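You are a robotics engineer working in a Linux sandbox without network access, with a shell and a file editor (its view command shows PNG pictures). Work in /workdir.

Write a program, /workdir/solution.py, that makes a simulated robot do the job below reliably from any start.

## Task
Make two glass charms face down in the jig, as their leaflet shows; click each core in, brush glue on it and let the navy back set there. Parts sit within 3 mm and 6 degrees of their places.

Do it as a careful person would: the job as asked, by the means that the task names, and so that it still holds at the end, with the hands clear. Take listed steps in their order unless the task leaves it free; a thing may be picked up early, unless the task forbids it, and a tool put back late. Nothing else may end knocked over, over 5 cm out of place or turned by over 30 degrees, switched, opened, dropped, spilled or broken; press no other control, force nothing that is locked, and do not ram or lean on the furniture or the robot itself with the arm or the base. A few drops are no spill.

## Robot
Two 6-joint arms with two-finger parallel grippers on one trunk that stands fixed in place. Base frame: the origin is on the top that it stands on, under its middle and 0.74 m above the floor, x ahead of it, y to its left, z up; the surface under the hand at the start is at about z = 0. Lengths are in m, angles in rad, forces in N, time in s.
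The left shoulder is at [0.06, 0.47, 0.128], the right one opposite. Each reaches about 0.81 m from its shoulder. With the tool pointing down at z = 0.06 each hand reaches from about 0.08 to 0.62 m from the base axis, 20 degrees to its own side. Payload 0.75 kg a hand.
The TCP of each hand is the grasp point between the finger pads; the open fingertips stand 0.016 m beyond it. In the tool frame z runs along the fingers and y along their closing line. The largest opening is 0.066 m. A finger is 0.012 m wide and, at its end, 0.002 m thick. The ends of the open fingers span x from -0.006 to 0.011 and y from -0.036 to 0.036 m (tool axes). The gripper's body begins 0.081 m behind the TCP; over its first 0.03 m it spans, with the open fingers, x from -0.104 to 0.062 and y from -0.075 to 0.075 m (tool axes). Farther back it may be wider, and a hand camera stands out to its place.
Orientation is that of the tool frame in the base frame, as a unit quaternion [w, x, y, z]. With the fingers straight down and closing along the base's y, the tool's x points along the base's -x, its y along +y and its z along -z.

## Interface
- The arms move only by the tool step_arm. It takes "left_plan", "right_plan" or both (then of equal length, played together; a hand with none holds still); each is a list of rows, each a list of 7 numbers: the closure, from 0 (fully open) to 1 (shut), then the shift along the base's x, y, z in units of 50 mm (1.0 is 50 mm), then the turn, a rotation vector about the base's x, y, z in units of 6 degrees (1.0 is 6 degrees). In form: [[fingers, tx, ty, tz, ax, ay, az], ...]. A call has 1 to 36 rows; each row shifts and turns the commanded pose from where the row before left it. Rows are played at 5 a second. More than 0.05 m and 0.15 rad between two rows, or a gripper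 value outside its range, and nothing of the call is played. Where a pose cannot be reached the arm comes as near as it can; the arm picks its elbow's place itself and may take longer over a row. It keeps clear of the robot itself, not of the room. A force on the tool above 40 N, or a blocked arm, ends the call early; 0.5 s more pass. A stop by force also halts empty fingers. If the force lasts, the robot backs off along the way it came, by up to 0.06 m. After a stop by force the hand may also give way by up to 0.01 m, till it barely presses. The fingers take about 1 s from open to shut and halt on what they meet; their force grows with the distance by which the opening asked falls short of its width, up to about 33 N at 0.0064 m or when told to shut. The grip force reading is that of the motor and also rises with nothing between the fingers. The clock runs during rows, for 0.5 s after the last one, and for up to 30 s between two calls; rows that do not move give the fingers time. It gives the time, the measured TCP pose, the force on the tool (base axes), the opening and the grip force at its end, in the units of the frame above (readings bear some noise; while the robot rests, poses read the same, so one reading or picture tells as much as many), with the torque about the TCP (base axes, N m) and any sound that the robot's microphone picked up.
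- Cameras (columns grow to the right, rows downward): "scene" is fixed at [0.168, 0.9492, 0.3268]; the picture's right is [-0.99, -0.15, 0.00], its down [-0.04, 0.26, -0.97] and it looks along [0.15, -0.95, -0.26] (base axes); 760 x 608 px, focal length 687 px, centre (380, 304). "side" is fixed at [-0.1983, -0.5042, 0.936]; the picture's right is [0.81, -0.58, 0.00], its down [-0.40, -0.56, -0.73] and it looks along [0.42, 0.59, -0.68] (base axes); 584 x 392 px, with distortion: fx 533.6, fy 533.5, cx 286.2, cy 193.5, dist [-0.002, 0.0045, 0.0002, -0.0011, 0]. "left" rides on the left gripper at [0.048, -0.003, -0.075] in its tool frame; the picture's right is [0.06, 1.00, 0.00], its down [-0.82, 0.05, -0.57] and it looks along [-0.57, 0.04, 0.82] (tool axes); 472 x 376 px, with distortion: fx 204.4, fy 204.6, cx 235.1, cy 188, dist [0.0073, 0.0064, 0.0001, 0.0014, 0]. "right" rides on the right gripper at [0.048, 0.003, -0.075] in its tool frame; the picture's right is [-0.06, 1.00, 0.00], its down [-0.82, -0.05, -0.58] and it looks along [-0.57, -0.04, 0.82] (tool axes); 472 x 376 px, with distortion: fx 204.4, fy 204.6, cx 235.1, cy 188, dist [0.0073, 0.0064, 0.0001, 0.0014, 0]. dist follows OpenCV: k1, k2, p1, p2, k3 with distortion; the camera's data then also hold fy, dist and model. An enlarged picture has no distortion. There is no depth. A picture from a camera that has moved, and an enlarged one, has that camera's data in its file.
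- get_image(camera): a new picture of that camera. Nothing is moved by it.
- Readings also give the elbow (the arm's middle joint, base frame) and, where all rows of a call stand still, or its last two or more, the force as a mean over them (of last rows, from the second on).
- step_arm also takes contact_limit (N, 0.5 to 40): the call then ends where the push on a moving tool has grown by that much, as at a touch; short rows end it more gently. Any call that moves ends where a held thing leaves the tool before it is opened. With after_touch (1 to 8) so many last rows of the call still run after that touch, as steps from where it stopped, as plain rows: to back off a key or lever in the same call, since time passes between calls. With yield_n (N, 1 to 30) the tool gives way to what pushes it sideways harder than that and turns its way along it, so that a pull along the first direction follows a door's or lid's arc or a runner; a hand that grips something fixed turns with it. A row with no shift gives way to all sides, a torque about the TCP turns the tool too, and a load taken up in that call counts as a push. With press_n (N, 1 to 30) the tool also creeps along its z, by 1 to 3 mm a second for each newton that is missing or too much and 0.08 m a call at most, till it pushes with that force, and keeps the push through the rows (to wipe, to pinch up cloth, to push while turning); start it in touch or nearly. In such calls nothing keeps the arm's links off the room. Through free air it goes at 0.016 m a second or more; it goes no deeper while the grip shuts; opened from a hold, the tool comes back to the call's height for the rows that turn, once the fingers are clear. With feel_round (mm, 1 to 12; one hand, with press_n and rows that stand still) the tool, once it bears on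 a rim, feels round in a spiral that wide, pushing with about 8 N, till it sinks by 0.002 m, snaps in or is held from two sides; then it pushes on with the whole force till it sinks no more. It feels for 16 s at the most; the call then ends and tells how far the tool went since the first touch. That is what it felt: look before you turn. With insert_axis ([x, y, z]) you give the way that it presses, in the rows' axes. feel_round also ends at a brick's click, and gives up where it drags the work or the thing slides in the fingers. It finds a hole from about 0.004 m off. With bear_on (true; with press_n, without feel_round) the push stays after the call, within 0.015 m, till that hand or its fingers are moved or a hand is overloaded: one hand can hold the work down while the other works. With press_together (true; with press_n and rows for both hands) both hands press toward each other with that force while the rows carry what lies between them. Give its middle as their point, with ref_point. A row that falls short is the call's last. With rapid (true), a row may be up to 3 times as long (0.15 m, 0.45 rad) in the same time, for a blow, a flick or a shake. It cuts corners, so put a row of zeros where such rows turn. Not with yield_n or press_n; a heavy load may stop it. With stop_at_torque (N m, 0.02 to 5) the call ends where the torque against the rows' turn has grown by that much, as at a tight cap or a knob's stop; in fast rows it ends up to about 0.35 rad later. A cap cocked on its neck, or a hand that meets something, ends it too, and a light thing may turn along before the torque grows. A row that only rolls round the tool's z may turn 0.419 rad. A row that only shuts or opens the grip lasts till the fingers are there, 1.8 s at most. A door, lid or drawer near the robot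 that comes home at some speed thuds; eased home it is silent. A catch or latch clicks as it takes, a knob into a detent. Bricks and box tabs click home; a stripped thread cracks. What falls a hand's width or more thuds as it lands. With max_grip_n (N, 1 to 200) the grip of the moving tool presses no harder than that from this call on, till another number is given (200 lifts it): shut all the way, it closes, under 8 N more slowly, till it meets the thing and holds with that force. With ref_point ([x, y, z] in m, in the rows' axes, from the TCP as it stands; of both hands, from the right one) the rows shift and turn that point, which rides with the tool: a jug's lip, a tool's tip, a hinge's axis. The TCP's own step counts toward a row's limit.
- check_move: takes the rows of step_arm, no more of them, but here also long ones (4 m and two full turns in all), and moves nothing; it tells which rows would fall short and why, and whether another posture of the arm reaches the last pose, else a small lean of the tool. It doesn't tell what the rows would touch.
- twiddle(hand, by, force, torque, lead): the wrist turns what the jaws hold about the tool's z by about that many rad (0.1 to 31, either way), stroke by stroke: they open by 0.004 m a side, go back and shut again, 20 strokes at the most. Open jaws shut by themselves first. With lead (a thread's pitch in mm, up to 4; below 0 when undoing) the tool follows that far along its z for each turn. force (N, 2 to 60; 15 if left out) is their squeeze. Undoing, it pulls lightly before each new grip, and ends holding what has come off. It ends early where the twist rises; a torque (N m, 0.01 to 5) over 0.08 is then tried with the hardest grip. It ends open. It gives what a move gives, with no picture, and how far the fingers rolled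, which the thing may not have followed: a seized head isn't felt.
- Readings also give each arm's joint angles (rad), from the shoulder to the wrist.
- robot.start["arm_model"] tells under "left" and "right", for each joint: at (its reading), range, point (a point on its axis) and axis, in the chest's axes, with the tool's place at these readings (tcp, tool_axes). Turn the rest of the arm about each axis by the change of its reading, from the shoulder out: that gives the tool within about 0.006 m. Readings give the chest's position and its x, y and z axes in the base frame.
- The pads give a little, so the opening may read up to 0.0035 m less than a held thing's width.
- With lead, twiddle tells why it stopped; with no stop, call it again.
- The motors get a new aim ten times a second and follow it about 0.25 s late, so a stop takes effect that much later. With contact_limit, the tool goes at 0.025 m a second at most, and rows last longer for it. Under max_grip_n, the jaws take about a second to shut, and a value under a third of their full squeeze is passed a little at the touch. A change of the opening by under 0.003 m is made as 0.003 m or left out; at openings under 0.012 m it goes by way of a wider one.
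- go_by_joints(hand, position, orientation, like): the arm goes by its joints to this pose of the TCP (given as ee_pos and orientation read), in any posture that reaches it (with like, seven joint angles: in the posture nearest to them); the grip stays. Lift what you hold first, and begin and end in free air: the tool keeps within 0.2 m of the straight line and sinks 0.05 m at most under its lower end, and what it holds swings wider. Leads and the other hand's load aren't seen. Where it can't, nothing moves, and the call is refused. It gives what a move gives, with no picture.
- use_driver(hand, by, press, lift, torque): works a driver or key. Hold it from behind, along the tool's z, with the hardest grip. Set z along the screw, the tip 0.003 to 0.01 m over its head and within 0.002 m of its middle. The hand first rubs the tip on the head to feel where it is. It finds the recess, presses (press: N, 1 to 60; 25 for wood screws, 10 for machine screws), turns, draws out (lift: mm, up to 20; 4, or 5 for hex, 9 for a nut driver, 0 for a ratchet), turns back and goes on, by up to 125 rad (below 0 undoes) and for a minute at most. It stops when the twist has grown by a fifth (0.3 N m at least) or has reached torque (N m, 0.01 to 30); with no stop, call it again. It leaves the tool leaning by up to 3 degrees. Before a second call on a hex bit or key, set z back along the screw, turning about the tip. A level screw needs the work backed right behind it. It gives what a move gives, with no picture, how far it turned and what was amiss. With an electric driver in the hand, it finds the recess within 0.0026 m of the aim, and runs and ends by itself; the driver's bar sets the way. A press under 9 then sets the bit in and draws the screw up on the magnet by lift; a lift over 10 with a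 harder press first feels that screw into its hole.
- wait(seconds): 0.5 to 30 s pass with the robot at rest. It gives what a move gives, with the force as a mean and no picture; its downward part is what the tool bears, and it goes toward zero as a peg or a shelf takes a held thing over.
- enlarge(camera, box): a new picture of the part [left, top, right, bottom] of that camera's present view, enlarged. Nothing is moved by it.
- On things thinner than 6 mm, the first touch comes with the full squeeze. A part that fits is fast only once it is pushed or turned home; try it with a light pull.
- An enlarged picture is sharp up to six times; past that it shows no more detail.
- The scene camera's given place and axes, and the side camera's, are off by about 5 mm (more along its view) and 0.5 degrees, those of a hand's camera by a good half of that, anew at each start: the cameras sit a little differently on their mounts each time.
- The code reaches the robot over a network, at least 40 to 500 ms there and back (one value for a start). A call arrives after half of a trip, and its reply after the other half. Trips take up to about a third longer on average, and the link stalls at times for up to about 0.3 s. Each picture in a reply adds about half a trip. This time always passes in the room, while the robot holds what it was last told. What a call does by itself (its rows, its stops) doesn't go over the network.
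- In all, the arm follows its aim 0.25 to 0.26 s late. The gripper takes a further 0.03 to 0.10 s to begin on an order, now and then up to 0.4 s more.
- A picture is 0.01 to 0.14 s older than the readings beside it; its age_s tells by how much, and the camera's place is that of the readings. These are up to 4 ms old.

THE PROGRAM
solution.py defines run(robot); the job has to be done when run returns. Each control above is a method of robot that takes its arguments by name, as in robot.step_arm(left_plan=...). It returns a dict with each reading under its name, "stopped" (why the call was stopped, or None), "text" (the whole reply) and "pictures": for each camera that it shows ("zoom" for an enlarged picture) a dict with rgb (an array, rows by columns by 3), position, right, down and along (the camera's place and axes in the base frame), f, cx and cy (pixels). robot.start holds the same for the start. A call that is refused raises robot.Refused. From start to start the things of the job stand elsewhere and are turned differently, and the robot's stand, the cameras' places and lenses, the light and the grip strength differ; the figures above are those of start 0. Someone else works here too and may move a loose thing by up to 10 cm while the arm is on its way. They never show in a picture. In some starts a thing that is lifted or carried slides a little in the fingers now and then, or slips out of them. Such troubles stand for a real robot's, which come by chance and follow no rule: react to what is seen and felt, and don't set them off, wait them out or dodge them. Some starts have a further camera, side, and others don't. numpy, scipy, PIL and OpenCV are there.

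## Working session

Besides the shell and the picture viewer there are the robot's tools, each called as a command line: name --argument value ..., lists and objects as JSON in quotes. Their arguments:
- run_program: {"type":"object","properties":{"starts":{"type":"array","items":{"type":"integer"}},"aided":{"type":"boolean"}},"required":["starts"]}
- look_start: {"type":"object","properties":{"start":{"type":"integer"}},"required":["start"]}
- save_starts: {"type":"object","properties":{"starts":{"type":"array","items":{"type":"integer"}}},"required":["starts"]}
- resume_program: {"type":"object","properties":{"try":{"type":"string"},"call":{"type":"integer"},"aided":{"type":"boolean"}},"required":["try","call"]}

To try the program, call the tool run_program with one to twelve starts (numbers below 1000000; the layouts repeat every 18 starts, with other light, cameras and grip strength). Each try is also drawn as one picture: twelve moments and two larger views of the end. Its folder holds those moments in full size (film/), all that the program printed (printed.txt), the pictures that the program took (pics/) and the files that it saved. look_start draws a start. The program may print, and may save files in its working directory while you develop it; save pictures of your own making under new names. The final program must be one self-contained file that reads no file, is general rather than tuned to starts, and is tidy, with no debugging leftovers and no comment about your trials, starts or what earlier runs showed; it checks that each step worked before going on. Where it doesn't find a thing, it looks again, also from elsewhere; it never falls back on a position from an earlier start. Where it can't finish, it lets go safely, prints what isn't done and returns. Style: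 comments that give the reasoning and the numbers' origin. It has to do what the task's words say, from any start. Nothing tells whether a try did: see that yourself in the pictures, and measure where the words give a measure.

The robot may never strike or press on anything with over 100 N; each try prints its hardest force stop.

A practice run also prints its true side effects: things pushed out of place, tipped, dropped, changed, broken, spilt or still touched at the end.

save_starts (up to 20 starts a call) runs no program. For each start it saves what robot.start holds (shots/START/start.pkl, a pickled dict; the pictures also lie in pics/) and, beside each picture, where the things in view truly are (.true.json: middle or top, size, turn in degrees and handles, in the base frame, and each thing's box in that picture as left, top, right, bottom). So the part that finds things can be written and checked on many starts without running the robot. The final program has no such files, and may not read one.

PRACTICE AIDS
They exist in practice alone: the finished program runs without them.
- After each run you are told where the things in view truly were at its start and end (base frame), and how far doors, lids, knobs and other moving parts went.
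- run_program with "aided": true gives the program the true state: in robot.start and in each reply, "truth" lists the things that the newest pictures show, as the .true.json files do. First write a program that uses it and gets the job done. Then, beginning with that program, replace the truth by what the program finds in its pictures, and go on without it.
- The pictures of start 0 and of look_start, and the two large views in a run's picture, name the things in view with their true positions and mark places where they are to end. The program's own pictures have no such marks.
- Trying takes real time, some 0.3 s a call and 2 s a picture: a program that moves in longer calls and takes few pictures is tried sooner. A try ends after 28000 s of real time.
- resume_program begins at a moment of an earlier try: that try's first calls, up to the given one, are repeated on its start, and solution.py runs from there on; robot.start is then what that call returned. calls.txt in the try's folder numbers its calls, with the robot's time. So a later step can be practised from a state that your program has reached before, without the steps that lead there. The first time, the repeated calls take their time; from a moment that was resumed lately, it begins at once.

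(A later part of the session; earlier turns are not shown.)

View /workdir/view/a.png

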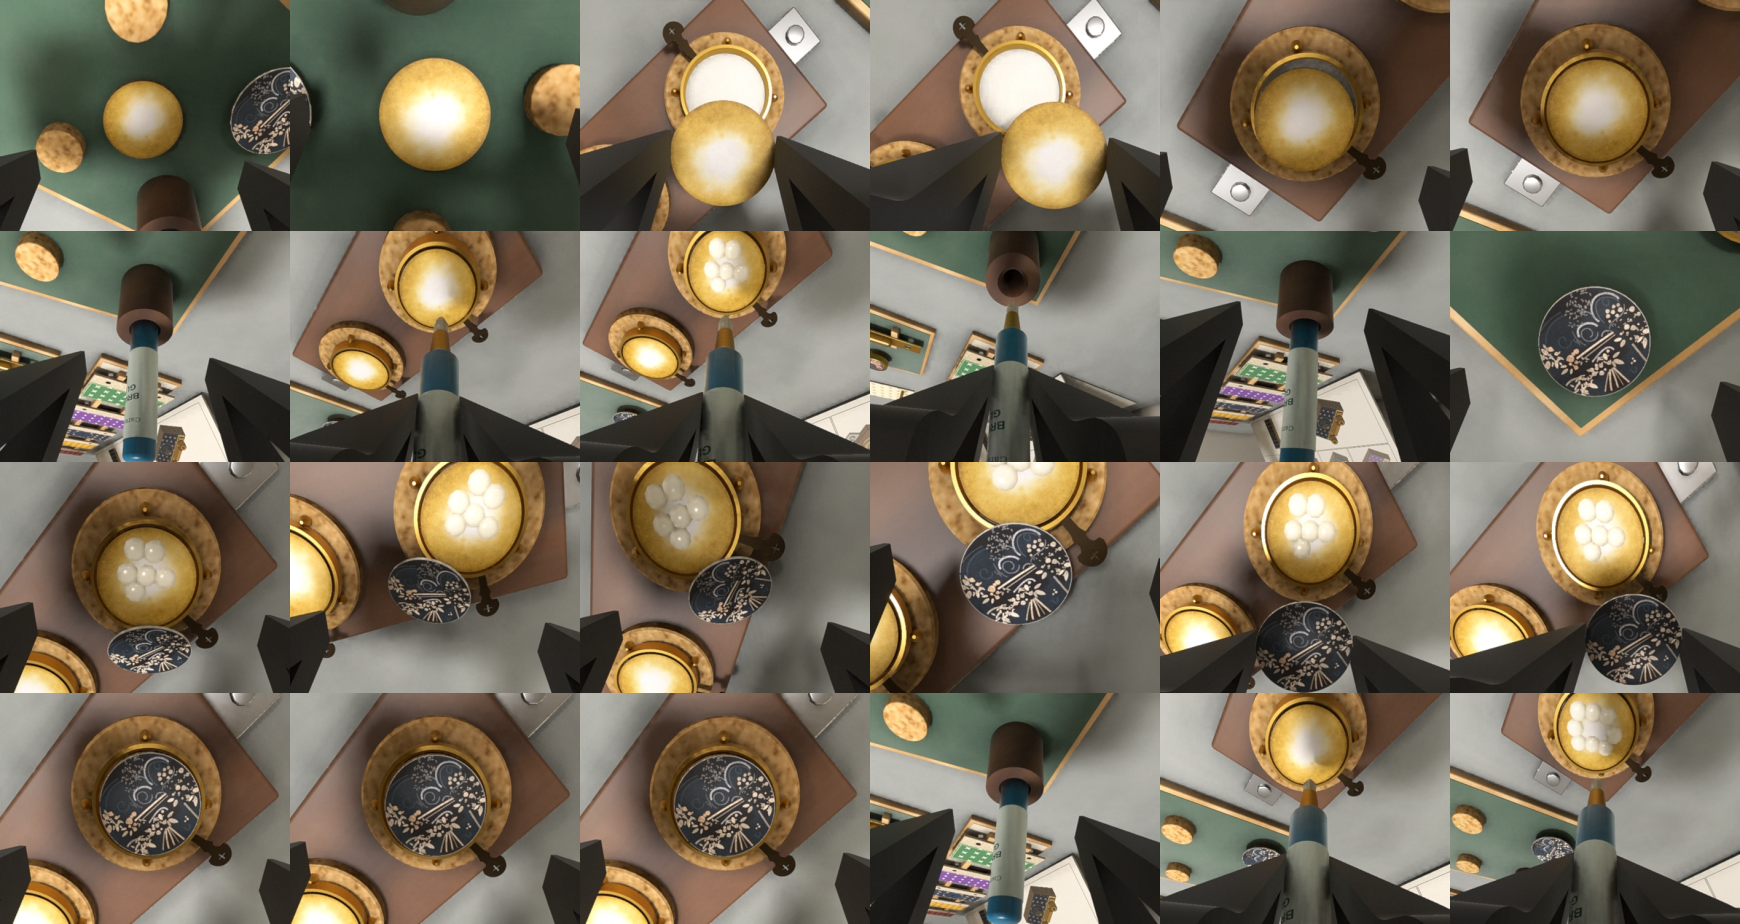

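View /workdir/view/b.png

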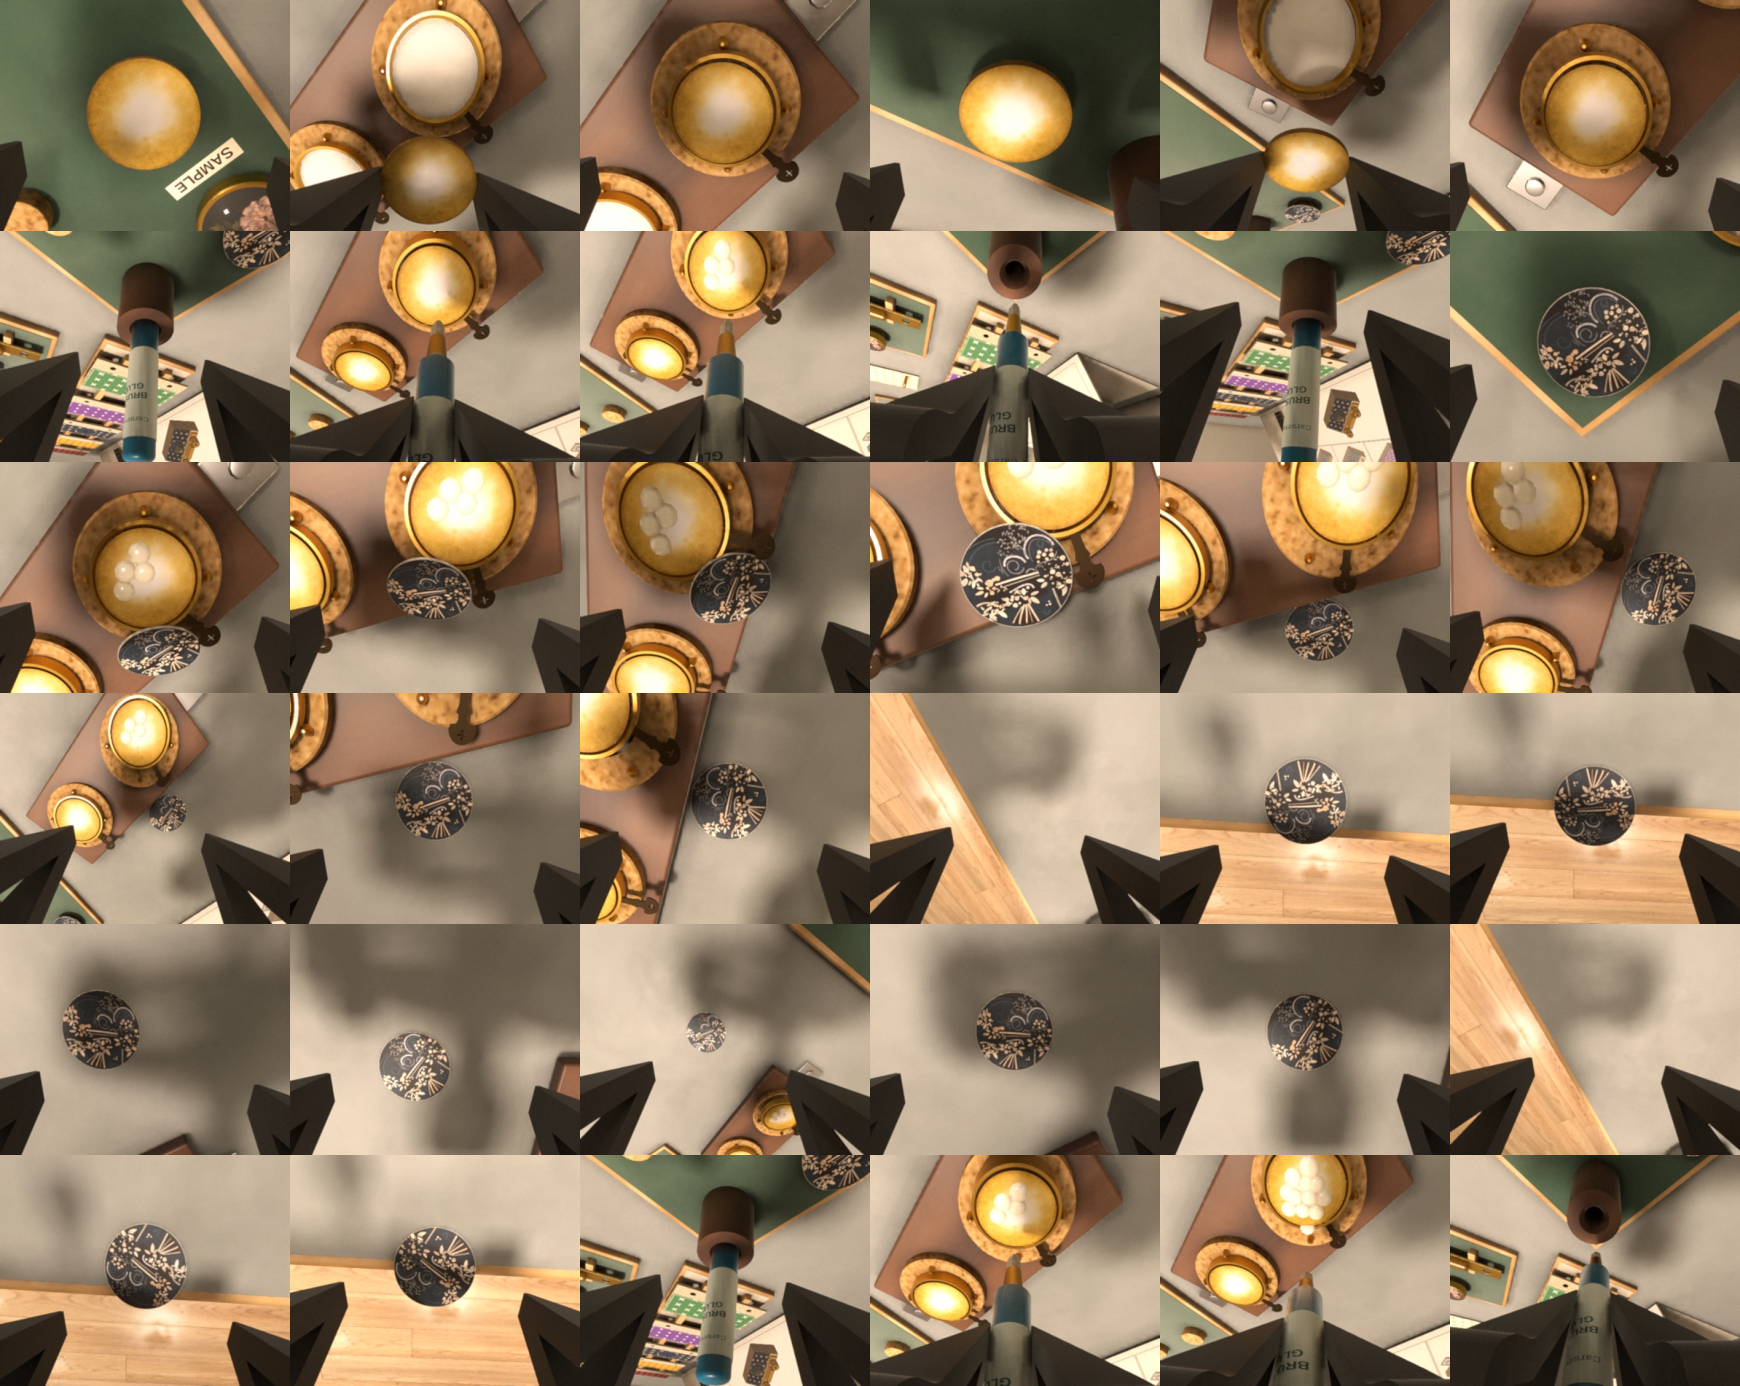

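```bash
cd /workdir && wc -l src/* && cat src/70_job*
```

```text
    10 src/00_doc.py
   401 src/10_core.py
   227 src/20_shapes.py
   275 src/30_find.py
   179 src/40_arm.py
   123 src/50_room.py
   387 src/60_bench.py
   849 src/70_job.py
     4 src/80_run.py
  2455 total


# ---------------------------------------------------------------- the job

# The glue takes for some 5 minutes. Laying a back and pressing it down can use up 90 s of them.
GLUE_WET = 210


class Grasp:
    """How a part is taken: the tool's pose in the part's frame, and the opening to come with.

    The pads' lowest corner reaches `depth` below the part's top.
    """
    FLAT = 18 * DEG     # a disc's rim is cut in 20 flats, with a corner on its x axis

    def __init__(self, part, yaw, lean, depth, gap):
        # Squeezed across two corners a disc would twist by up to 9 degrees, so the pads go on the nearest flats.
        if part is not BEZEL:
            yaw = (np.floor(yaw / self.FLAT) + 0.5) * self.FLAT
        R, over = pointing(yaw, lean), max(depth - part.height / 2, min(depth, 2 * MM) / 2)
        self.point, self.gap = grip_point(lean, over), gap
        self.tool = Pose(R, (part.height - depth + over) * Z - R @ self.point)


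class Job(Bench):
    """The leaflet's steps."""

    def __init__(self, robot):
        super().__init__(robot)
        self.taken_at = None      # the hand's pose when it took what it holds
        self.let_go_at = None     # where the last part left the fingers
        self.sample = None        # a view of the sample charm and its picture's pose, if they were needed
        self.flaws = []           # what went wrong for good, but doesn't hinder the other steps
        self.glued_at = None      # the time at which the last coat of glue was begun
        self.swing = 0            # how far the preferred heading of the hand is turned (degrees)

    def steps(self):
        """Each step is done for both charms before the next; only the glue can't wait for that."""
        steps = [("finding the things", self.prepare)]
        for part, side in product((BEZEL, GLASS, PICTURE, CORE), SIDES):
            steps.append((f"laying the {SIDE_NAMES[side]} {part.name}", self.add, part, side))
            if part is CORE:
                steps.append((f"clicking the {SIDE_NAMES[side]} core in", self.click, side))
        steps += [(f"gluing the {SIDE_NAMES[side]} back on", self.glue_back_on, side) for side in SIDES]
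        return steps + [("letting the glue set", self.let_set)]

    def carry_out(self):
        steps = self.steps()
        try:
            while steps:
                self.persist(*steps[0][1:])
                steps.pop(0)
                note("state", self)  # dev
            print(f"Not done: {'; '.join(self.flaws)}." if self.flaws else "Done: both charms are made.")
        except Trouble as trouble:
            print(f"Not done, because {trouble}: {', '.join(step[0] for step in steps)}.")
            self.give_up()

    def give_up(self):
        """Puts what is held back where it came from, and gets the hand out of the way."""
        arm = self.arm
        try:
            if self.brush:
                self.persist(self.return_brush)
            elif self.held:
                self.hover(self.taken_at.shifted(HOVER * Z))
                arm.come_down(self.taken_at.p + 1 * MM * Z - arm.hand.p)
        except Trouble as trouble:
            print(f"What is held can't be put back: {trouble}.")
        for move in (lambda: arm.open(min(arm.gap + 8 * MM, arm.OPEN), 1), lambda: arm.rise(0.1)):
            try:
                move()
            except Trouble as trouble:
                print(f"On leaving, {trouble}.")

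    def persist(self, step, *arguments):
        """Does a step; after a trouble it finds its bearings again and starts the step anew."""
        trouble = None
        # Each further attempt prefers another heading, so that it doesn't fail in the same way.
        for self.swing in (0, 0, 35, -35, 0, 60, -60, 0, 20):
            try:
                if trouble:
                    self.recover(trouble)
                return step(*arguments)
            except Lost:
                raise
            except Trouble as error:
                trouble = error
                print(f"Trouble: {trouble}.")
                # The thinnest thing that it holds, the brush, is 16 mm thick.
                if isinstance(trouble, Dropped) or self.arm.gap < 10 * MM:
                    self.brush = None
                    if self.held:
                        self.note_release()
                note("trouble", self)  # dev
        raise Lost(trouble)

    def note_release(self):
        """What has left the fingers near its nest counts as laid till a look shows otherwise."""
        (part, side), held = self.held
        pose, self.held = self.arm.hand @ held, None
        self.let_go_at = flat(*pose.p[:2], 0, pose.yaw)
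        if np.linalg.norm((pose.p - self.nest(side).p)[:2]) < 0.07:
            self.stacks[side].append(part)
            self.unsure.discard((part, side))
        else:
            self.lying[part, side] = self.let_go_at

    def recover(self, trouble):
        if not (self.held or self.brush) and self.arm.closure == 1:
            self.arm.open(min(self.arm.gap + 8 * MM, self.arm.OPEN), 1)
        if self.arm.hand.p[2] < 0.07:
            self.arm.rise(HOVER)
        if isinstance(trouble, Missing):
            self.find_boards_again()

    # -------- taking a part

    def choose(self, part, side, pose):
        """The easiest grasp that works both where the part lies and over its nest, or None."""
        there, rim = self.obstacles(but=(part, side)), pose @ part.points + 2 * MM * Z
        # A fallen disc may touch a stand, but it mustn't lie under a part that it would lift along.
        if clearance(there if part is BEZEL else self.loose(but=(part, side)), rim) < 0.5 * MM:
            return None
        # The fingers come down aslant, and a touch is enough to tip a disc off its stand.
        here = self.obstacles(but=(part, side), spare=6)
        depths, spare_height = [part.height / 2 + 2 * MM], 0
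        if part is BEZEL:
            here.append(Block(pose @ flat(31 * MM, 0, 0), (5, 0), 7, 8))    # its tab
            depths = [5 * MM, 3.5 * MM]
        elif part not in CARDS:
            # It is thick enough to be pinched off a bare top, with the fingertips nearly touching that.
            depths, spare_height = depths + [0.75 * part.height], 1.5 * MM
        width, nest = 2 * part.radius, self.nest(side)
        for elbow in (0.9, 0.7):
            for level_depth in depths:
                for yaw, lean in self.orientations(nest.p, self.swing):
                    # Leaning pads end in a corner, off which a thin disc would roll.
                    depth = level_depth + 4 * MM * abs(np.sin(lean)) * (part is not BEZEL)
                    place = nest.shifted((2 * MM if part is BEZEL else BEZEL_HEIGHT + 1 * MM + depth - part.height) * Z)
                    grasp = Grasp(part, yaw - nest.yaw, lean, depth, width + 7 * MM)
                    pick = pose.shifted(spare_height * Z) @ grasp.tool
                    if (self.possible(pick, grasp.gap, here, 1.5 * MM, elbow)
                            and self.possible(place @ grasp.tool, width + 6 * MM, there, 0.7 * MM, elbow)):
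                        # Where there is room, the fingers come with a wider opening.
                        grasp.gap += 6 * MM * self.possible(pick, grasp.gap + 6 * MM, here, 1.5 * MM, elbow)
                        return grasp
        return None

    def fingertip_pose(self, places, obstacles, margin, gap=0):
        """An orientation in which the fingertips can get to all these places, or None."""
        for yaw, lean in self.orientations(places[0]):
            R = pointing(yaw, lean)
            tip = grip_point(lean, 0) if lean else FINGERTIPS
            if all(self.possible(Pose(R, place - R @ tip), gap, obstacles, margin) for place in places):
                return R, tip
        return None

    def pulls(self, side):
        """Ways to draw a bezel to a free place, the roomiest and shortest first: the fingertips' places and its end."""
        pose, fixtures, obstacles = self.lying[BEZEL, side], self.fixtures(), self.obstacles(but=(BEZEL, side))
        start, ring, found = self.ground(pose.p), BEZEL_RADIUS * spokes(24), []
        for distance, direction, beside in product(np.arange(25, 101, 15) * MM, spokes(32), (0, -5 * MM, 5 * MM)):
            line = start + beside * np.cross(Z, direction)
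            end = flat(*(line + distance * direction), pose.yaw)
            # The round bezel slides off what it only grazes. It has to end on the same level.
            swept = np.linspace(start + 5 * MM * direction, end.p, 8)[:, None] + ring + 10 * MM * Z
            graze = max(1 * MM - clearance(fixtures, swept), 0)
            if graze > 4 * MM or max(clearance(fixtures, point) for point in end @ (0.6 * ring[::3])) > 1 * MM:
                continue
            # The fingers cross the bezel's hole before they meet its wall, at half its height.
            way = np.linspace(line, end.p + 14 * MM * direction, int(distance / (7 * MM)) + 3) + 4 * MM * Z
            # Its tab swings on the way, and nothing may be lifted along with it afterwards.
            room = clearance(obstacles, end @ (BEZEL.points * [1, 1, 0] + 12 * MM * Z))
            tight = max(12 * MM - room, 0) + max(15 * MM - clearance(obstacles, way + 11 * MM * Z), 0)
            if clearance(obstacles, end @ (BEZEL.points * [1.1, 1.1, 0.5] + 4 * MM * Z)) > 2 * MM:
                found.append((distance + 2 * abs(beside) + 10 * graze + 10 * tight, way, end))
        return [pull[1:] for pull in sorted(found, key=lambda pull: pull[0])]

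    def pull_clear(self, side):
        """Draws a bezel that can't be taken where it lies to a free place, with the shut fingertips inside it."""
        arm, obstacles = self.arm, self.obstacles(but=(BEZEL, side))
        for way, end in self.pulls(side):
            tool = self.fingertip_pose(way, obstacles, 3.5 * MM) or self.fingertip_pose(way, obstacles, 1.5 * MM)
            if tool and self.choose(BEZEL, side, end):
                break
        else:
            raise Lost(f"the {SIDE_NAMES[side]} bezel can't be reached")
        (R, tip), direction = tool, unit(way[-1] - way[0])
        print("  pull", way[0] * 1e3, way[-1] * 1e3, "lean", round(180 - Pose(R).slant / DEG), "yaw", round(np.arctan2(-R[0, 1], R[1, 1]) / DEG))  # dev
        arm.shut(10)
        self.hover(Pose(R, way[0] + HOVER * Z - R @ tip))
        arm.settle(tip, way[0], np.array([1.5, 1.5, 1]) * MM)
        self.unsure.add((BEZEL, side))
        arm.depart(way[1] - arm.hand @ tip)
        print("   at", (arm.hand @ tip - way[1]) * 1e3)  # dev
        # Short legs, each from where the last one truly ended, keep the fingertips off the ground.
        for place in way[2:]:
            arm.shift((place - arm.hand @ tip, 3))
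            print("   at", (arm.hand @ tip - place) * 1e3)  # dev
        self.lying[BEZEL, side] = end.shifted((arm.hand @ tip - way[-1]) * [1, 1, 0])
        arm.shift((-8 * MM * direction, 2))
        arm.rise(HOVER)
        self.find_boards_again()     # a board is easily drawn along

    def slide(self, start, way, obstacles=None, gap=18 * MM):
        """Sets the fingertips lightly on a disc's top and leads it through these shifts.

        Set apart by a gap, they keep it from turning. They keep their orientation too, so a
        long way may have to be cut short. Returns the shift that was made.
        """
        arm, start, obstacles = self.arm, start + 3 * MM * Z, obstacles or self.obstacles()
        while not (tool := self.fingertip_pose([start, *(start + way)], obstacles, 1 * MM, gap)
                   or self.fingertip_pose([start, *(start + way)], obstacles, 1 * MM)):
            way = way[:len(way) * 3 // 4]
            if len(way) == 0:
                raise Lost("there is no room to slide a disc")
        R, tip = tool
        arm.open(gap, 5)
        self.hover(Pose(R, start + 20 * MM * Z - R @ tip))
        arm.settle(tip, start, np.ones(3) * 1.2 * MM)
        arm.shift((np.zeros(3), 14), press_n=3)
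        first, ordered = arm.hand, np.zeros(3)
        print("  slide from", (arm.hand @ tip - start) * 1e3, "by", way[-1] * 1e3)  # dev
        # The joints first give by some millimetres, so it goes on till the readings show the move.
        for by, share in [(by, 1) for by in way[:-1]] + [(way[-1], 0.8)] * 8:
            left = (by - (arm.hand @ tip - first @ tip)) * [1, 1, 0]
            if left @ unit(by) > 0.7 * MM or np.linalg.norm(left) > 2 * MM:
                twist = turn_between(arm.hand.R, first.R)[2]
                shares = np.linspace(0, share, 5 + int(np.linalg.norm(left) / 0.01 + abs(twist) / 0.1))
                arm.play([flat(*(s * left), s * twist) for s in shares], press_n=3)
                ordered += share * left
                print("   slid", (arm.hand @ tip - first @ tip - by) * 1e3, round(turn_between(first.R, arm.hand.R)[2] / DEG, 1))  # dev
        moved = (arm.hand @ tip - first @ tip) * [1, 1, 0]
        # What the joints gave is taken back, or the hand would spring on as it lifts.
        arm.shift((moved - ordered, 4), press_n=3)
        print("   back by", (moved - ordered) * 1e3, "now", (arm.hand @ tip - first @ tip - moved) * 1e3)  # dev
        arm.rise(HOVER)
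        return moved

    def draw_off(self, disc, side):
        """Draws a leaning disc off what it leans on, or back onto the board whose edge it has tipped over."""
        pose, obstacles = self.lying[disc, side], self.obstacles(but=(disc, side))
        downhill = unit(pose.R[:, 2] * [1, 1, 0])
        high, low = (self.ground(pose.p + sense * disc.radius * downhill)[2] for sense in (-1, 1))
        top, rim = pose.p + (disc.height + 2 * MM) * Z, disc.radius * spokes(24) + 2 * MM * Z
        self.unsure.add((disc, side))
        if high > low:
            raised = top + 12 * MM * (np.sin(pose.slant) * Z - downhill)
            moved = self.slide(raised, np.array([-25 * MM * downhill]), obstacles, gap=0)
        else:
            ways = [turn(angle * DEG * Z) @ downhill * length * MM
                    for angle, length in ((0, 18), (45, 25), (-45, 25), (90, 40), (-90, 40))]
            by = next((by for by in ways if clearance(obstacles, self.ground(pose.p + by) + rim) > 0), ways[0])
            moved = self.slide(top + 5 * MM * downhill, np.array([by]), obstacles)
        self.lying[disc, side] = pose.shifted(moved)

    def draw_free(self, disc, side):
        """Slides a level disc that is hemmed in to a near and roomy place on the same top."""
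        key, ways = (disc, side), []
        pose, fixtures, obstacles = self.lying[key], self.fixtures(), self.obstacles(but=key)
        foot = pose.p - disc.dome * (key not in self.flipped) * Z
        rim, level = foot + disc.radius * spokes(24), self.ground(foot)[2]
< truncated lines 275-583 >
...M)
            arm.shift((-4 * MM * Z, 8))
        else:
            # The fingertips stay just over the bezel, whose mouth catches a disc within 1.1 mm.
            # The back lies on top and has more play; it should not swing about over the glue for long.
            within = {GLASS: 0.35, BACK: 0.8}.get(part, 0.45)
            under = -((finger_points(arm.gap) - middle) @ arm.hand.R[2]).min()
            arm.settle(middle, place.p + (BEZEL_HEIGHT + 1.8 * MM + max(under, 0)) * Z,
                       np.array([within, within, 1]) * MM)
        note("lay", place.p - arm.hand @ middle)  # dev
        arm.open(2 * part.radius + 7 * MM, 1)
        self.note_release()
        arm.rise(HOVER)

    def take_back(self, part, side, why):
        """Counts a part that was taken to be in place as a loose one again."""
        self.stacks[side].pop()
        self.lying[part, side] = self.let_go_at
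        self.unsure.add((part, side))
        raise Trouble(f"the {SIDE_NAMES[side]} {part.name} {why}")

    def inspect_bezel(self, side):
        nest = self.nest(side)
        view = self.look_at(nest.p + 5 * MM * Z, 0.09)
        fit = Fit([view], BEZEL.outline, nest, spread(1.5, 1, 3))
        note("fits", fit)  # dev
        pose = self.find_turn(BEZEL, [view], fit.pose)
        note("inspect", "bezel", side, fit.pose.R, fit.pose.p, wrap((pose or nest).yaw - nest.yaw), fit.support)  # dev
        print("   bezel at", (nest.inverse() @ fit.pose.p) * 1e3, round(fit.pose.slant / DEG))  # dev
        # Resting on a pin it would slant by 8 degrees.
        if fit.support < 0.65 or pose is None or pose.slant > 4.5 * DEG or np.linalg.norm(pose.p - nest.p) > 3 * MM:
            self.take_back(BEZEL, side, "isn't down between the pins")
        if abs(wrap(pose.yaw - nest.yaw)) > 3.5 * DEG:
            self.take_back(BEZEL, side, "lies askew")

    def straighten(self, side, pose):
        """Turns a bezel between its pins, with all that lies in it."""
        arm, grasp = self.arm, self.choose(BEZEL, side, pose)
        if grasp is None:
            raise Lost(f"the {SIDE_NAMES[side]} bezel can't be turned")
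        self.hover((pose @ grasp.tool).shifted(HOVER * Z))
        arm.open(grasp.gap, 1)
        arm.settle(grasp.point, pose @ grasp.tool @ grasp.point, np.array([1, 1, 0.6]) * MM)
        arm.shut(BEZEL.force)
        twist = wrap(self.jig.yaw - pose.yaw)
        arm.play([pose @ flat(0, 0, 0, angle) @ pose.inverse() @ arm.hand for angle in np.linspace(0, twist, 6)])
        arm.open(grasp.gap, 1)
        arm.rise(HOVER)

    def draw_in(self, disc, pose, off):
        """Draws a disc that hangs on the bezel's rim on against the far wall, so that it drops in."""
        outward = unit(off)
        way = np.array([-off - 3.2 * MM * outward])
        if disc is GLASS:
            # Its low edge is caught in the bezel's hole; pressing on the raised edge levers that out.
            raised = pose.p + (disc.radius * np.cos(pose.slant) - 1 * MM) * outward
            # One picture can make its slant seem 10 degrees less than it is.
            self.slide(raised + (disc.height + disc.radius * np.sin(pose.slant + 15 * DEG)) * Z, way, gap=0)
        else:
            self.slide(pose @ (disc.height * Z) + 2.5 * MM * outward * (pose.slant > 2 * DEG), way)

    def inspect_disc(self, disc, side):
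        """Looks whether a disc lies level in the bezel's middle, and the bezel still straight; returns its pose."""
        view = self.look_at(self.nest(side).p + 5 * MM * Z, 0.09)
        bezel = self.sight_nest(view, side)
        pose = fit_in_bezel(view, disc, bezel)
        pose = pose and self.find_turn(disc, [view], pose)
        if pose is None:
            self.take_back(disc, side, "isn't in the bezel")
        off, twist = (pose.p - bezel.p) * [1, 1, 0], abs(wrap(bezel.yaw - pose.yaw))
        note("inspect", disc.name, side, bezel.R, bezel.p, twist * (disc is BACK), 0)  # dev
        print("   disc at", off * 1e3, round(pose.slant / DEG))  # dev
        if disc is BACK:
            # The glue holds it at once, so it can only be measured against the task's limits.
            if np.linalg.norm(off) > 3 * MM or twist > 6 * DEG:
                self.flaws.append(f"the {SIDE_NAMES[side]} back has stuck {np.linalg.norm(off) / MM:.1f} mm "
                                  f"and {twist / DEG:.0f} degrees off its place")
        elif pose.slant > 2 * DEG or np.linalg.norm(off) > 1.5 * MM:     # the bezel leaves 1.1 mm of play
            self.draw_in(disc, pose, off)
            raise Trouble(f"the {SIDE_NAMES[side]} {disc.name} didn't lie right")
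        # What falls on a bezel or is slid over it can turn it.
        tab = self.find_turn(BEZEL, [view], bezel, 25)
        print("   tab", tab and round(wrap(tab.yaw - bezel.yaw) / DEG))  # dev
        if tab and abs(wrap(tab.yaw - bezel.yaw)) > 4.5 * DEG:
            self.straighten(side, tab)
            raise Trouble(f"the {SIDE_NAMES[side]} bezel lay askew")
        return pose

    def add(self, part, side):
        if part not in self.stacks[side]:
            if self.held and (part, side) in self.flipped:
                self.put_on_stand()
            if not self.held:
                self.fetch_right_side_up(part, side)
            if part in CARDS:
                self.set_upright(part, side)
            if part is BACK and self.arm.reply["time"] > self.glued_at + GLUE_WET:
                self.put_on_stand()
                raise Dried(f"the glue on the {SIDE_NAMES[side]} core has stood too long")
            self.lay(part, side)
        return self.inspect_bezel(side) if part is BEZEL else self.inspect_disc(part, side)

    def press(self, top, forces):
        """Presses on a place with the shut fingers, harder and harder; tells whether it ended with a snap."""
        arm = self.arm
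        R, tip = self.fingertip_pose([top + 2 * MM * Z], self.obstacles(), 1 * MM)
        arm.shut(30)
        self.hover(Pose(R, top + 20 * MM * Z - R @ tip))
        arm.settle(tip, top + 2 * MM * Z, np.ones(3) * 1.5 * MM)
        snaps = arm.snaps
        for force in forces:
            arm.shift((np.zeros(3), 5), press_n=force)
            if arm.snaps > snaps:
                break
        print("  press", force, (arm.hand @ tip - top) * 1e3, arm.reply["time"] - (self.glued_at or 0))  # dev
        arm.shift((50 * MM * Z, 4))
        return arm.snaps > snaps

    def click(self, side):
        if not self.press(self.nest(side) @ ((CORE.seat + CORE.height) * Z), (5, 10, 18, 24, 30)):
            raise Trouble(f"the {SIDE_NAMES[side]} core didn't click")

    # -------- the glue

    def sight_holder(self, width):
        guess = self.boards[-1] @ BRUSH_ON_BOARD
        view = self.arm.look(guess @ (55 * MM * Z), width)
        holder = Fit([view], holder_outline, guess, spread(2.5, 0.5, 0.2))
        print("  holder", (holder.pose.p - guess.p) * 1e3, round(holder.support, 2))  # dev
        if holder.support < 0.55:
            note("fits", holder)  # dev
            raise Missing("the brush's holder isn't where it was")
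        return view, holder.pose

    def sight_standing_brush(self):
        view, holder = self.sight_holder(0.135)
        brush = Fit([view], standing_brush_outline, holder, spread(0.7, 0.3, 2))
        note("fits", brush)  # dev
        print("  standing", round(brush.support, 2), round(brush.pose.slant / DEG))  # dev
        if brush.support < 0.55:
            raise Trouble("the brush isn't in its holder")
        return brush.pose

    def pen_hold(self, holder):
        """The brush is held like a pen, at 30 degrees to the fingers, so that the camera sees its tip.

        For a far holder the fingers lean more, till the arm can draw the brush out with its elbow well bent.
        """
        for lean in np.arange(30, 66, 5) * DEG:
            R = pointing(self.arm.outward(holder.p), lean)
            if all(self.arm.angles(Pose(R, holder @ ((BRUSH_GRIP + lift) * Z)), 0.7) is not None for lift in (0, 0.07)):
                return R
        raise Lost("the brush is out of reach")

    def take_brush(self):
        arm, holder = self.arm, self.boards[-1] @ BRUSH_ON_BOARD
        R = self.pen_hold(holder)
        print("  brush lean", round(180 - Pose(R).slant / DEG))  # dev
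        point, ahead = np.array([3, 0, 4]) * MM, unit(R[:, 2] * [1, 1, 0])
        arm.open(50 * MM, 2)
        self.hover(Pose(R, holder @ (95 * MM * Z) - R @ point - 40 * MM * ahead))
        brush = self.sight_standing_brush()
        arm.shift((40 * MM * ahead, 4))
        arm.settle(point, brush @ (BRUSH_GRIP * Z), np.ones(3) * 1.5 * MM)
        arm.shut(20)
        if not -3 * MM < arm.gap - 2 * BRUSH_RADIUS < 1 * MM:
            raise Trouble("the fingers didn't close on the brush")
        # It may have leant in its holder, but the pads centre it and set it nearly square to themselves.
        held = arm.hand.inverse() @ brush @ Pose(p=BRUSH_GRIP * Z)
        square = Pose(turn(np.cross(held.R[:, 2], unit(held.R[:, 2] * [1, 0, 1]))) @ held.R, held.p * [1, 0, 1])
        self.brush, self.taken_at = square @ Pose(p=-BRUSH_GRIP * Z), arm.hand
        arm.rise(50 * MM)

    def fit_brush(self, view):
        """Finds the held brush in a picture: it can slide along itself and rock between the pads."""
        hand, grip = self.arm.hand, Pose(p=BRUSH_GRIP * Z)
        guess = hand @ self.brush @ grip
        along = guess.R[:, 2]
        across = unit(np.cross(hand.R[:, 1], along))
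        axes = np.stack([across, np.cross(along, across), along], 1)
        fit = max((Fit([view], lambda eye: held_brush_outline(grip @ eye).placed(grip.inverse()), guess,
                       np.array([0.3 * slide * MM, 0.1 * slide * MM, slide * MM, tilt * DEG, rock * DEG, 1e-6]), axes)
                   for slide, tilt, rock in ((1.5, 0.7, 2), (3, 1.5, 4), (6, 1.5, 8))), key=lambda fit: fit.support)
        new = hand.inverse() @ fit.pose @ grip.inverse()
        print("  brush tip moved", (new @ (BRUSH_TIP * Z) - self.brush @ (BRUSH_TIP * Z)) * 1e3, round(fit.support, 2))  # dev
        note("fits", fit)  # dev
        if fit.support < 0.5:
            raise Trouble("the brush isn't seen between the fingers")
        self.brush = new

    def glue(self, side, coat):
        """Three strokes across the core, well inside its edge; the glue shows as white on gold.

        A further coat also goes beside the dry one.
        """
        if self.brush is None:
            self.take_brush()
        arm, core = self.arm, self.nest(side) @ (BACK.seat * Z)
        heading = arm.outward(core)
        away, sideways, _ = turn(Z * heading).T
        R = pointing(heading, 27 * DEG)     # with more lean the wrist would be nearly straight here
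        above = Pose(R, core + 22 * MM * Z - R @ (self.brush @ (BRUSH_TIP * Z)))
        self.hover(above)
        before = arm.look(core + 18 * MM * Z, 0.11)
        self.fit_brush(before)
        tip, core = self.brush @ (BRUSH_TIP * Z), self.sight_nest(before, side) @ (BACK.seat * Z)
        # Sideways strokes take the first joint only, so the tip keeps its height.
        self.glued_at = arm.reply["time"]
        for offset, length in [(7.5, 13), (0, 19), (-7.5, 13)] + [(13.5, 6), (-13.5, 6)] * (coat > 0):
            # The glue takes from 3 mm away, so it begins before the stroke does, and the tip is
            # brought into line well above.
            start = core + (offset * away + (length / 2 - 2) * sideways) * MM
            arm.settle(tip, start + 13 * MM * Z, np.array([2.5, 2.5, 3]) * MM)
            arm.settle(tip, start + 1 * MM * Z, np.array([2, 2, 1]) * MM)
            arm.shift((-length * MM * sideways, 10))
            note("stroke", arm.hand @ tip - core)  # dev
            arm.rise(15 * MM)
        self.hover(above)
        after = arm.look(core + 18 * MM * Z, 0.11)
        note("pic")  # dev
        face = core + np.sqrt(np.linspace(0.02, 1, 30))[:, None, None] * 15 * MM * spokes(60)
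        paler = tones_at(before, face)[0][..., 2] - tones_at(after, face)[0][..., 2] > 0.15
        print("  glued", round(paler.mean(), 2))  # dev
        if paler.mean() < 0.05 and coat == 0:
            raise Trouble(f"no glue is seen on the {SIDE_NAMES[side]} core")

    def return_brush(self):
        arm, holder = self.arm, self.boards[-1] @ BRUSH_ON_BOARD
        if self.brush:
            R = self.pen_hold(holder)
            for _ in range(3):
                upright = np.cross(R @ self.brush.R[:, 2], Z)
                R = turn(upright) @ R
                self.hover(Pose(R, holder @ ((HOLDER_TOP + 12 * MM) * Z) - R @ (self.brush @ (BRUSH_TIP * Z))))
                view, holder = self.sight_holder(0.14)
                self.fit_brush(view)
                if (arm.hand @ self.brush).slant < 4 * DEG:
                    break
            # The thin end goes in freely; the handle's shoulder has 1.4 mm of play in the hole.
            shoulder = self.brush @ (40 * MM * Z)
            miss = arm.settle(shoulder, holder @ ((HOLDER_TOP + 4 * MM) * Z), np.array([0.8, 0.8, 2]) * MM)
            arm.shift(((miss[2] - 7 * MM) * Z, 10))
            arm.open(50 * MM, 1)
            self.brush = None
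            arm.shift((20 * MM * Z - 45 * MM * unit(arm.hand.R[:, 2] * [1, 1, 0]), 5))
        self.sight_standing_brush()

    def press_back(self, side, back, coat):
        """The glue can hold the back a hair too high. Beads that aren't pressed flat show through its print."""
        for force in (6, 14):
            self.press(np.r_[back.p[:2], NEST_TOP + BACK.seat + BACK.height], (3, force))
            view = self.look_at(self.nest(side).p + 5 * MM * Z, 0.09)
            pose = fit_in_bezel(view, BACK, self.sight_nest(view, side))
            if pose is None or BACK not in self.prints:
                continue
            _, correlation = find_print(view, BACK, pose, self.prints[BACK], 180)
            print("  pressed", round(correlation, 2))  # dev
            # A clean print scores over 0.9, and one with a whole coat of beads, such as a dry one, 0.5 to 0.75.
            if correlation > (0.4 if coat else 0.8):
                return
        self.flaws.append(f"the {SIDE_NAMES[side]} back isn't seen to lie flat on its glue")

    def glue_back_on(self, side):
        """If the back is held up till the glue may be dry, it waits on a stand for a new coat."""
        for coat in range(3):
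            self.persist(self.glue, side, coat)
            self.persist(self.return_brush)
            try:
                return self.persist(self.press_back, side, self.persist(self.add, BACK, side), coat)
            except Dried as trouble:
                print(f"Trouble: {trouble}.")
        raise Lost("the glue keeps drying")

    def let_set(self):
        """The hand goes well clear, and the glue gets 90 s; it holds firmly after some 20 s."""
        self.go(Pose(pointing(0, 0), self.jig.p + [-0.05, 0.05, 0.2]))
        for _ in range(3):
            self.robot.wait(seconds=30)
```

```bash
cd /workdir && cat src/80_run* && cat src/00_doc*
```

```text
def run(robot):
    Job(robot).carry_out()
"""Makes two glass charms face down in their jig.

The leaflet's order is: bezel, glass, picture, core (clicked in), glue, navy back.

The left arm does it all, guided by its own camera. The parts have only a millimetre of play,
while the arm's readings are off by several millimetres and degrees. So the program first looks
at the jig from many sides and learns those errors. From then on it finds each thing by fitting
its edges in a close picture, and looks again after each step. A step that didn't work is begun
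anew: a fallen part is searched for, turned over if need be, and picked up again.
"""
```

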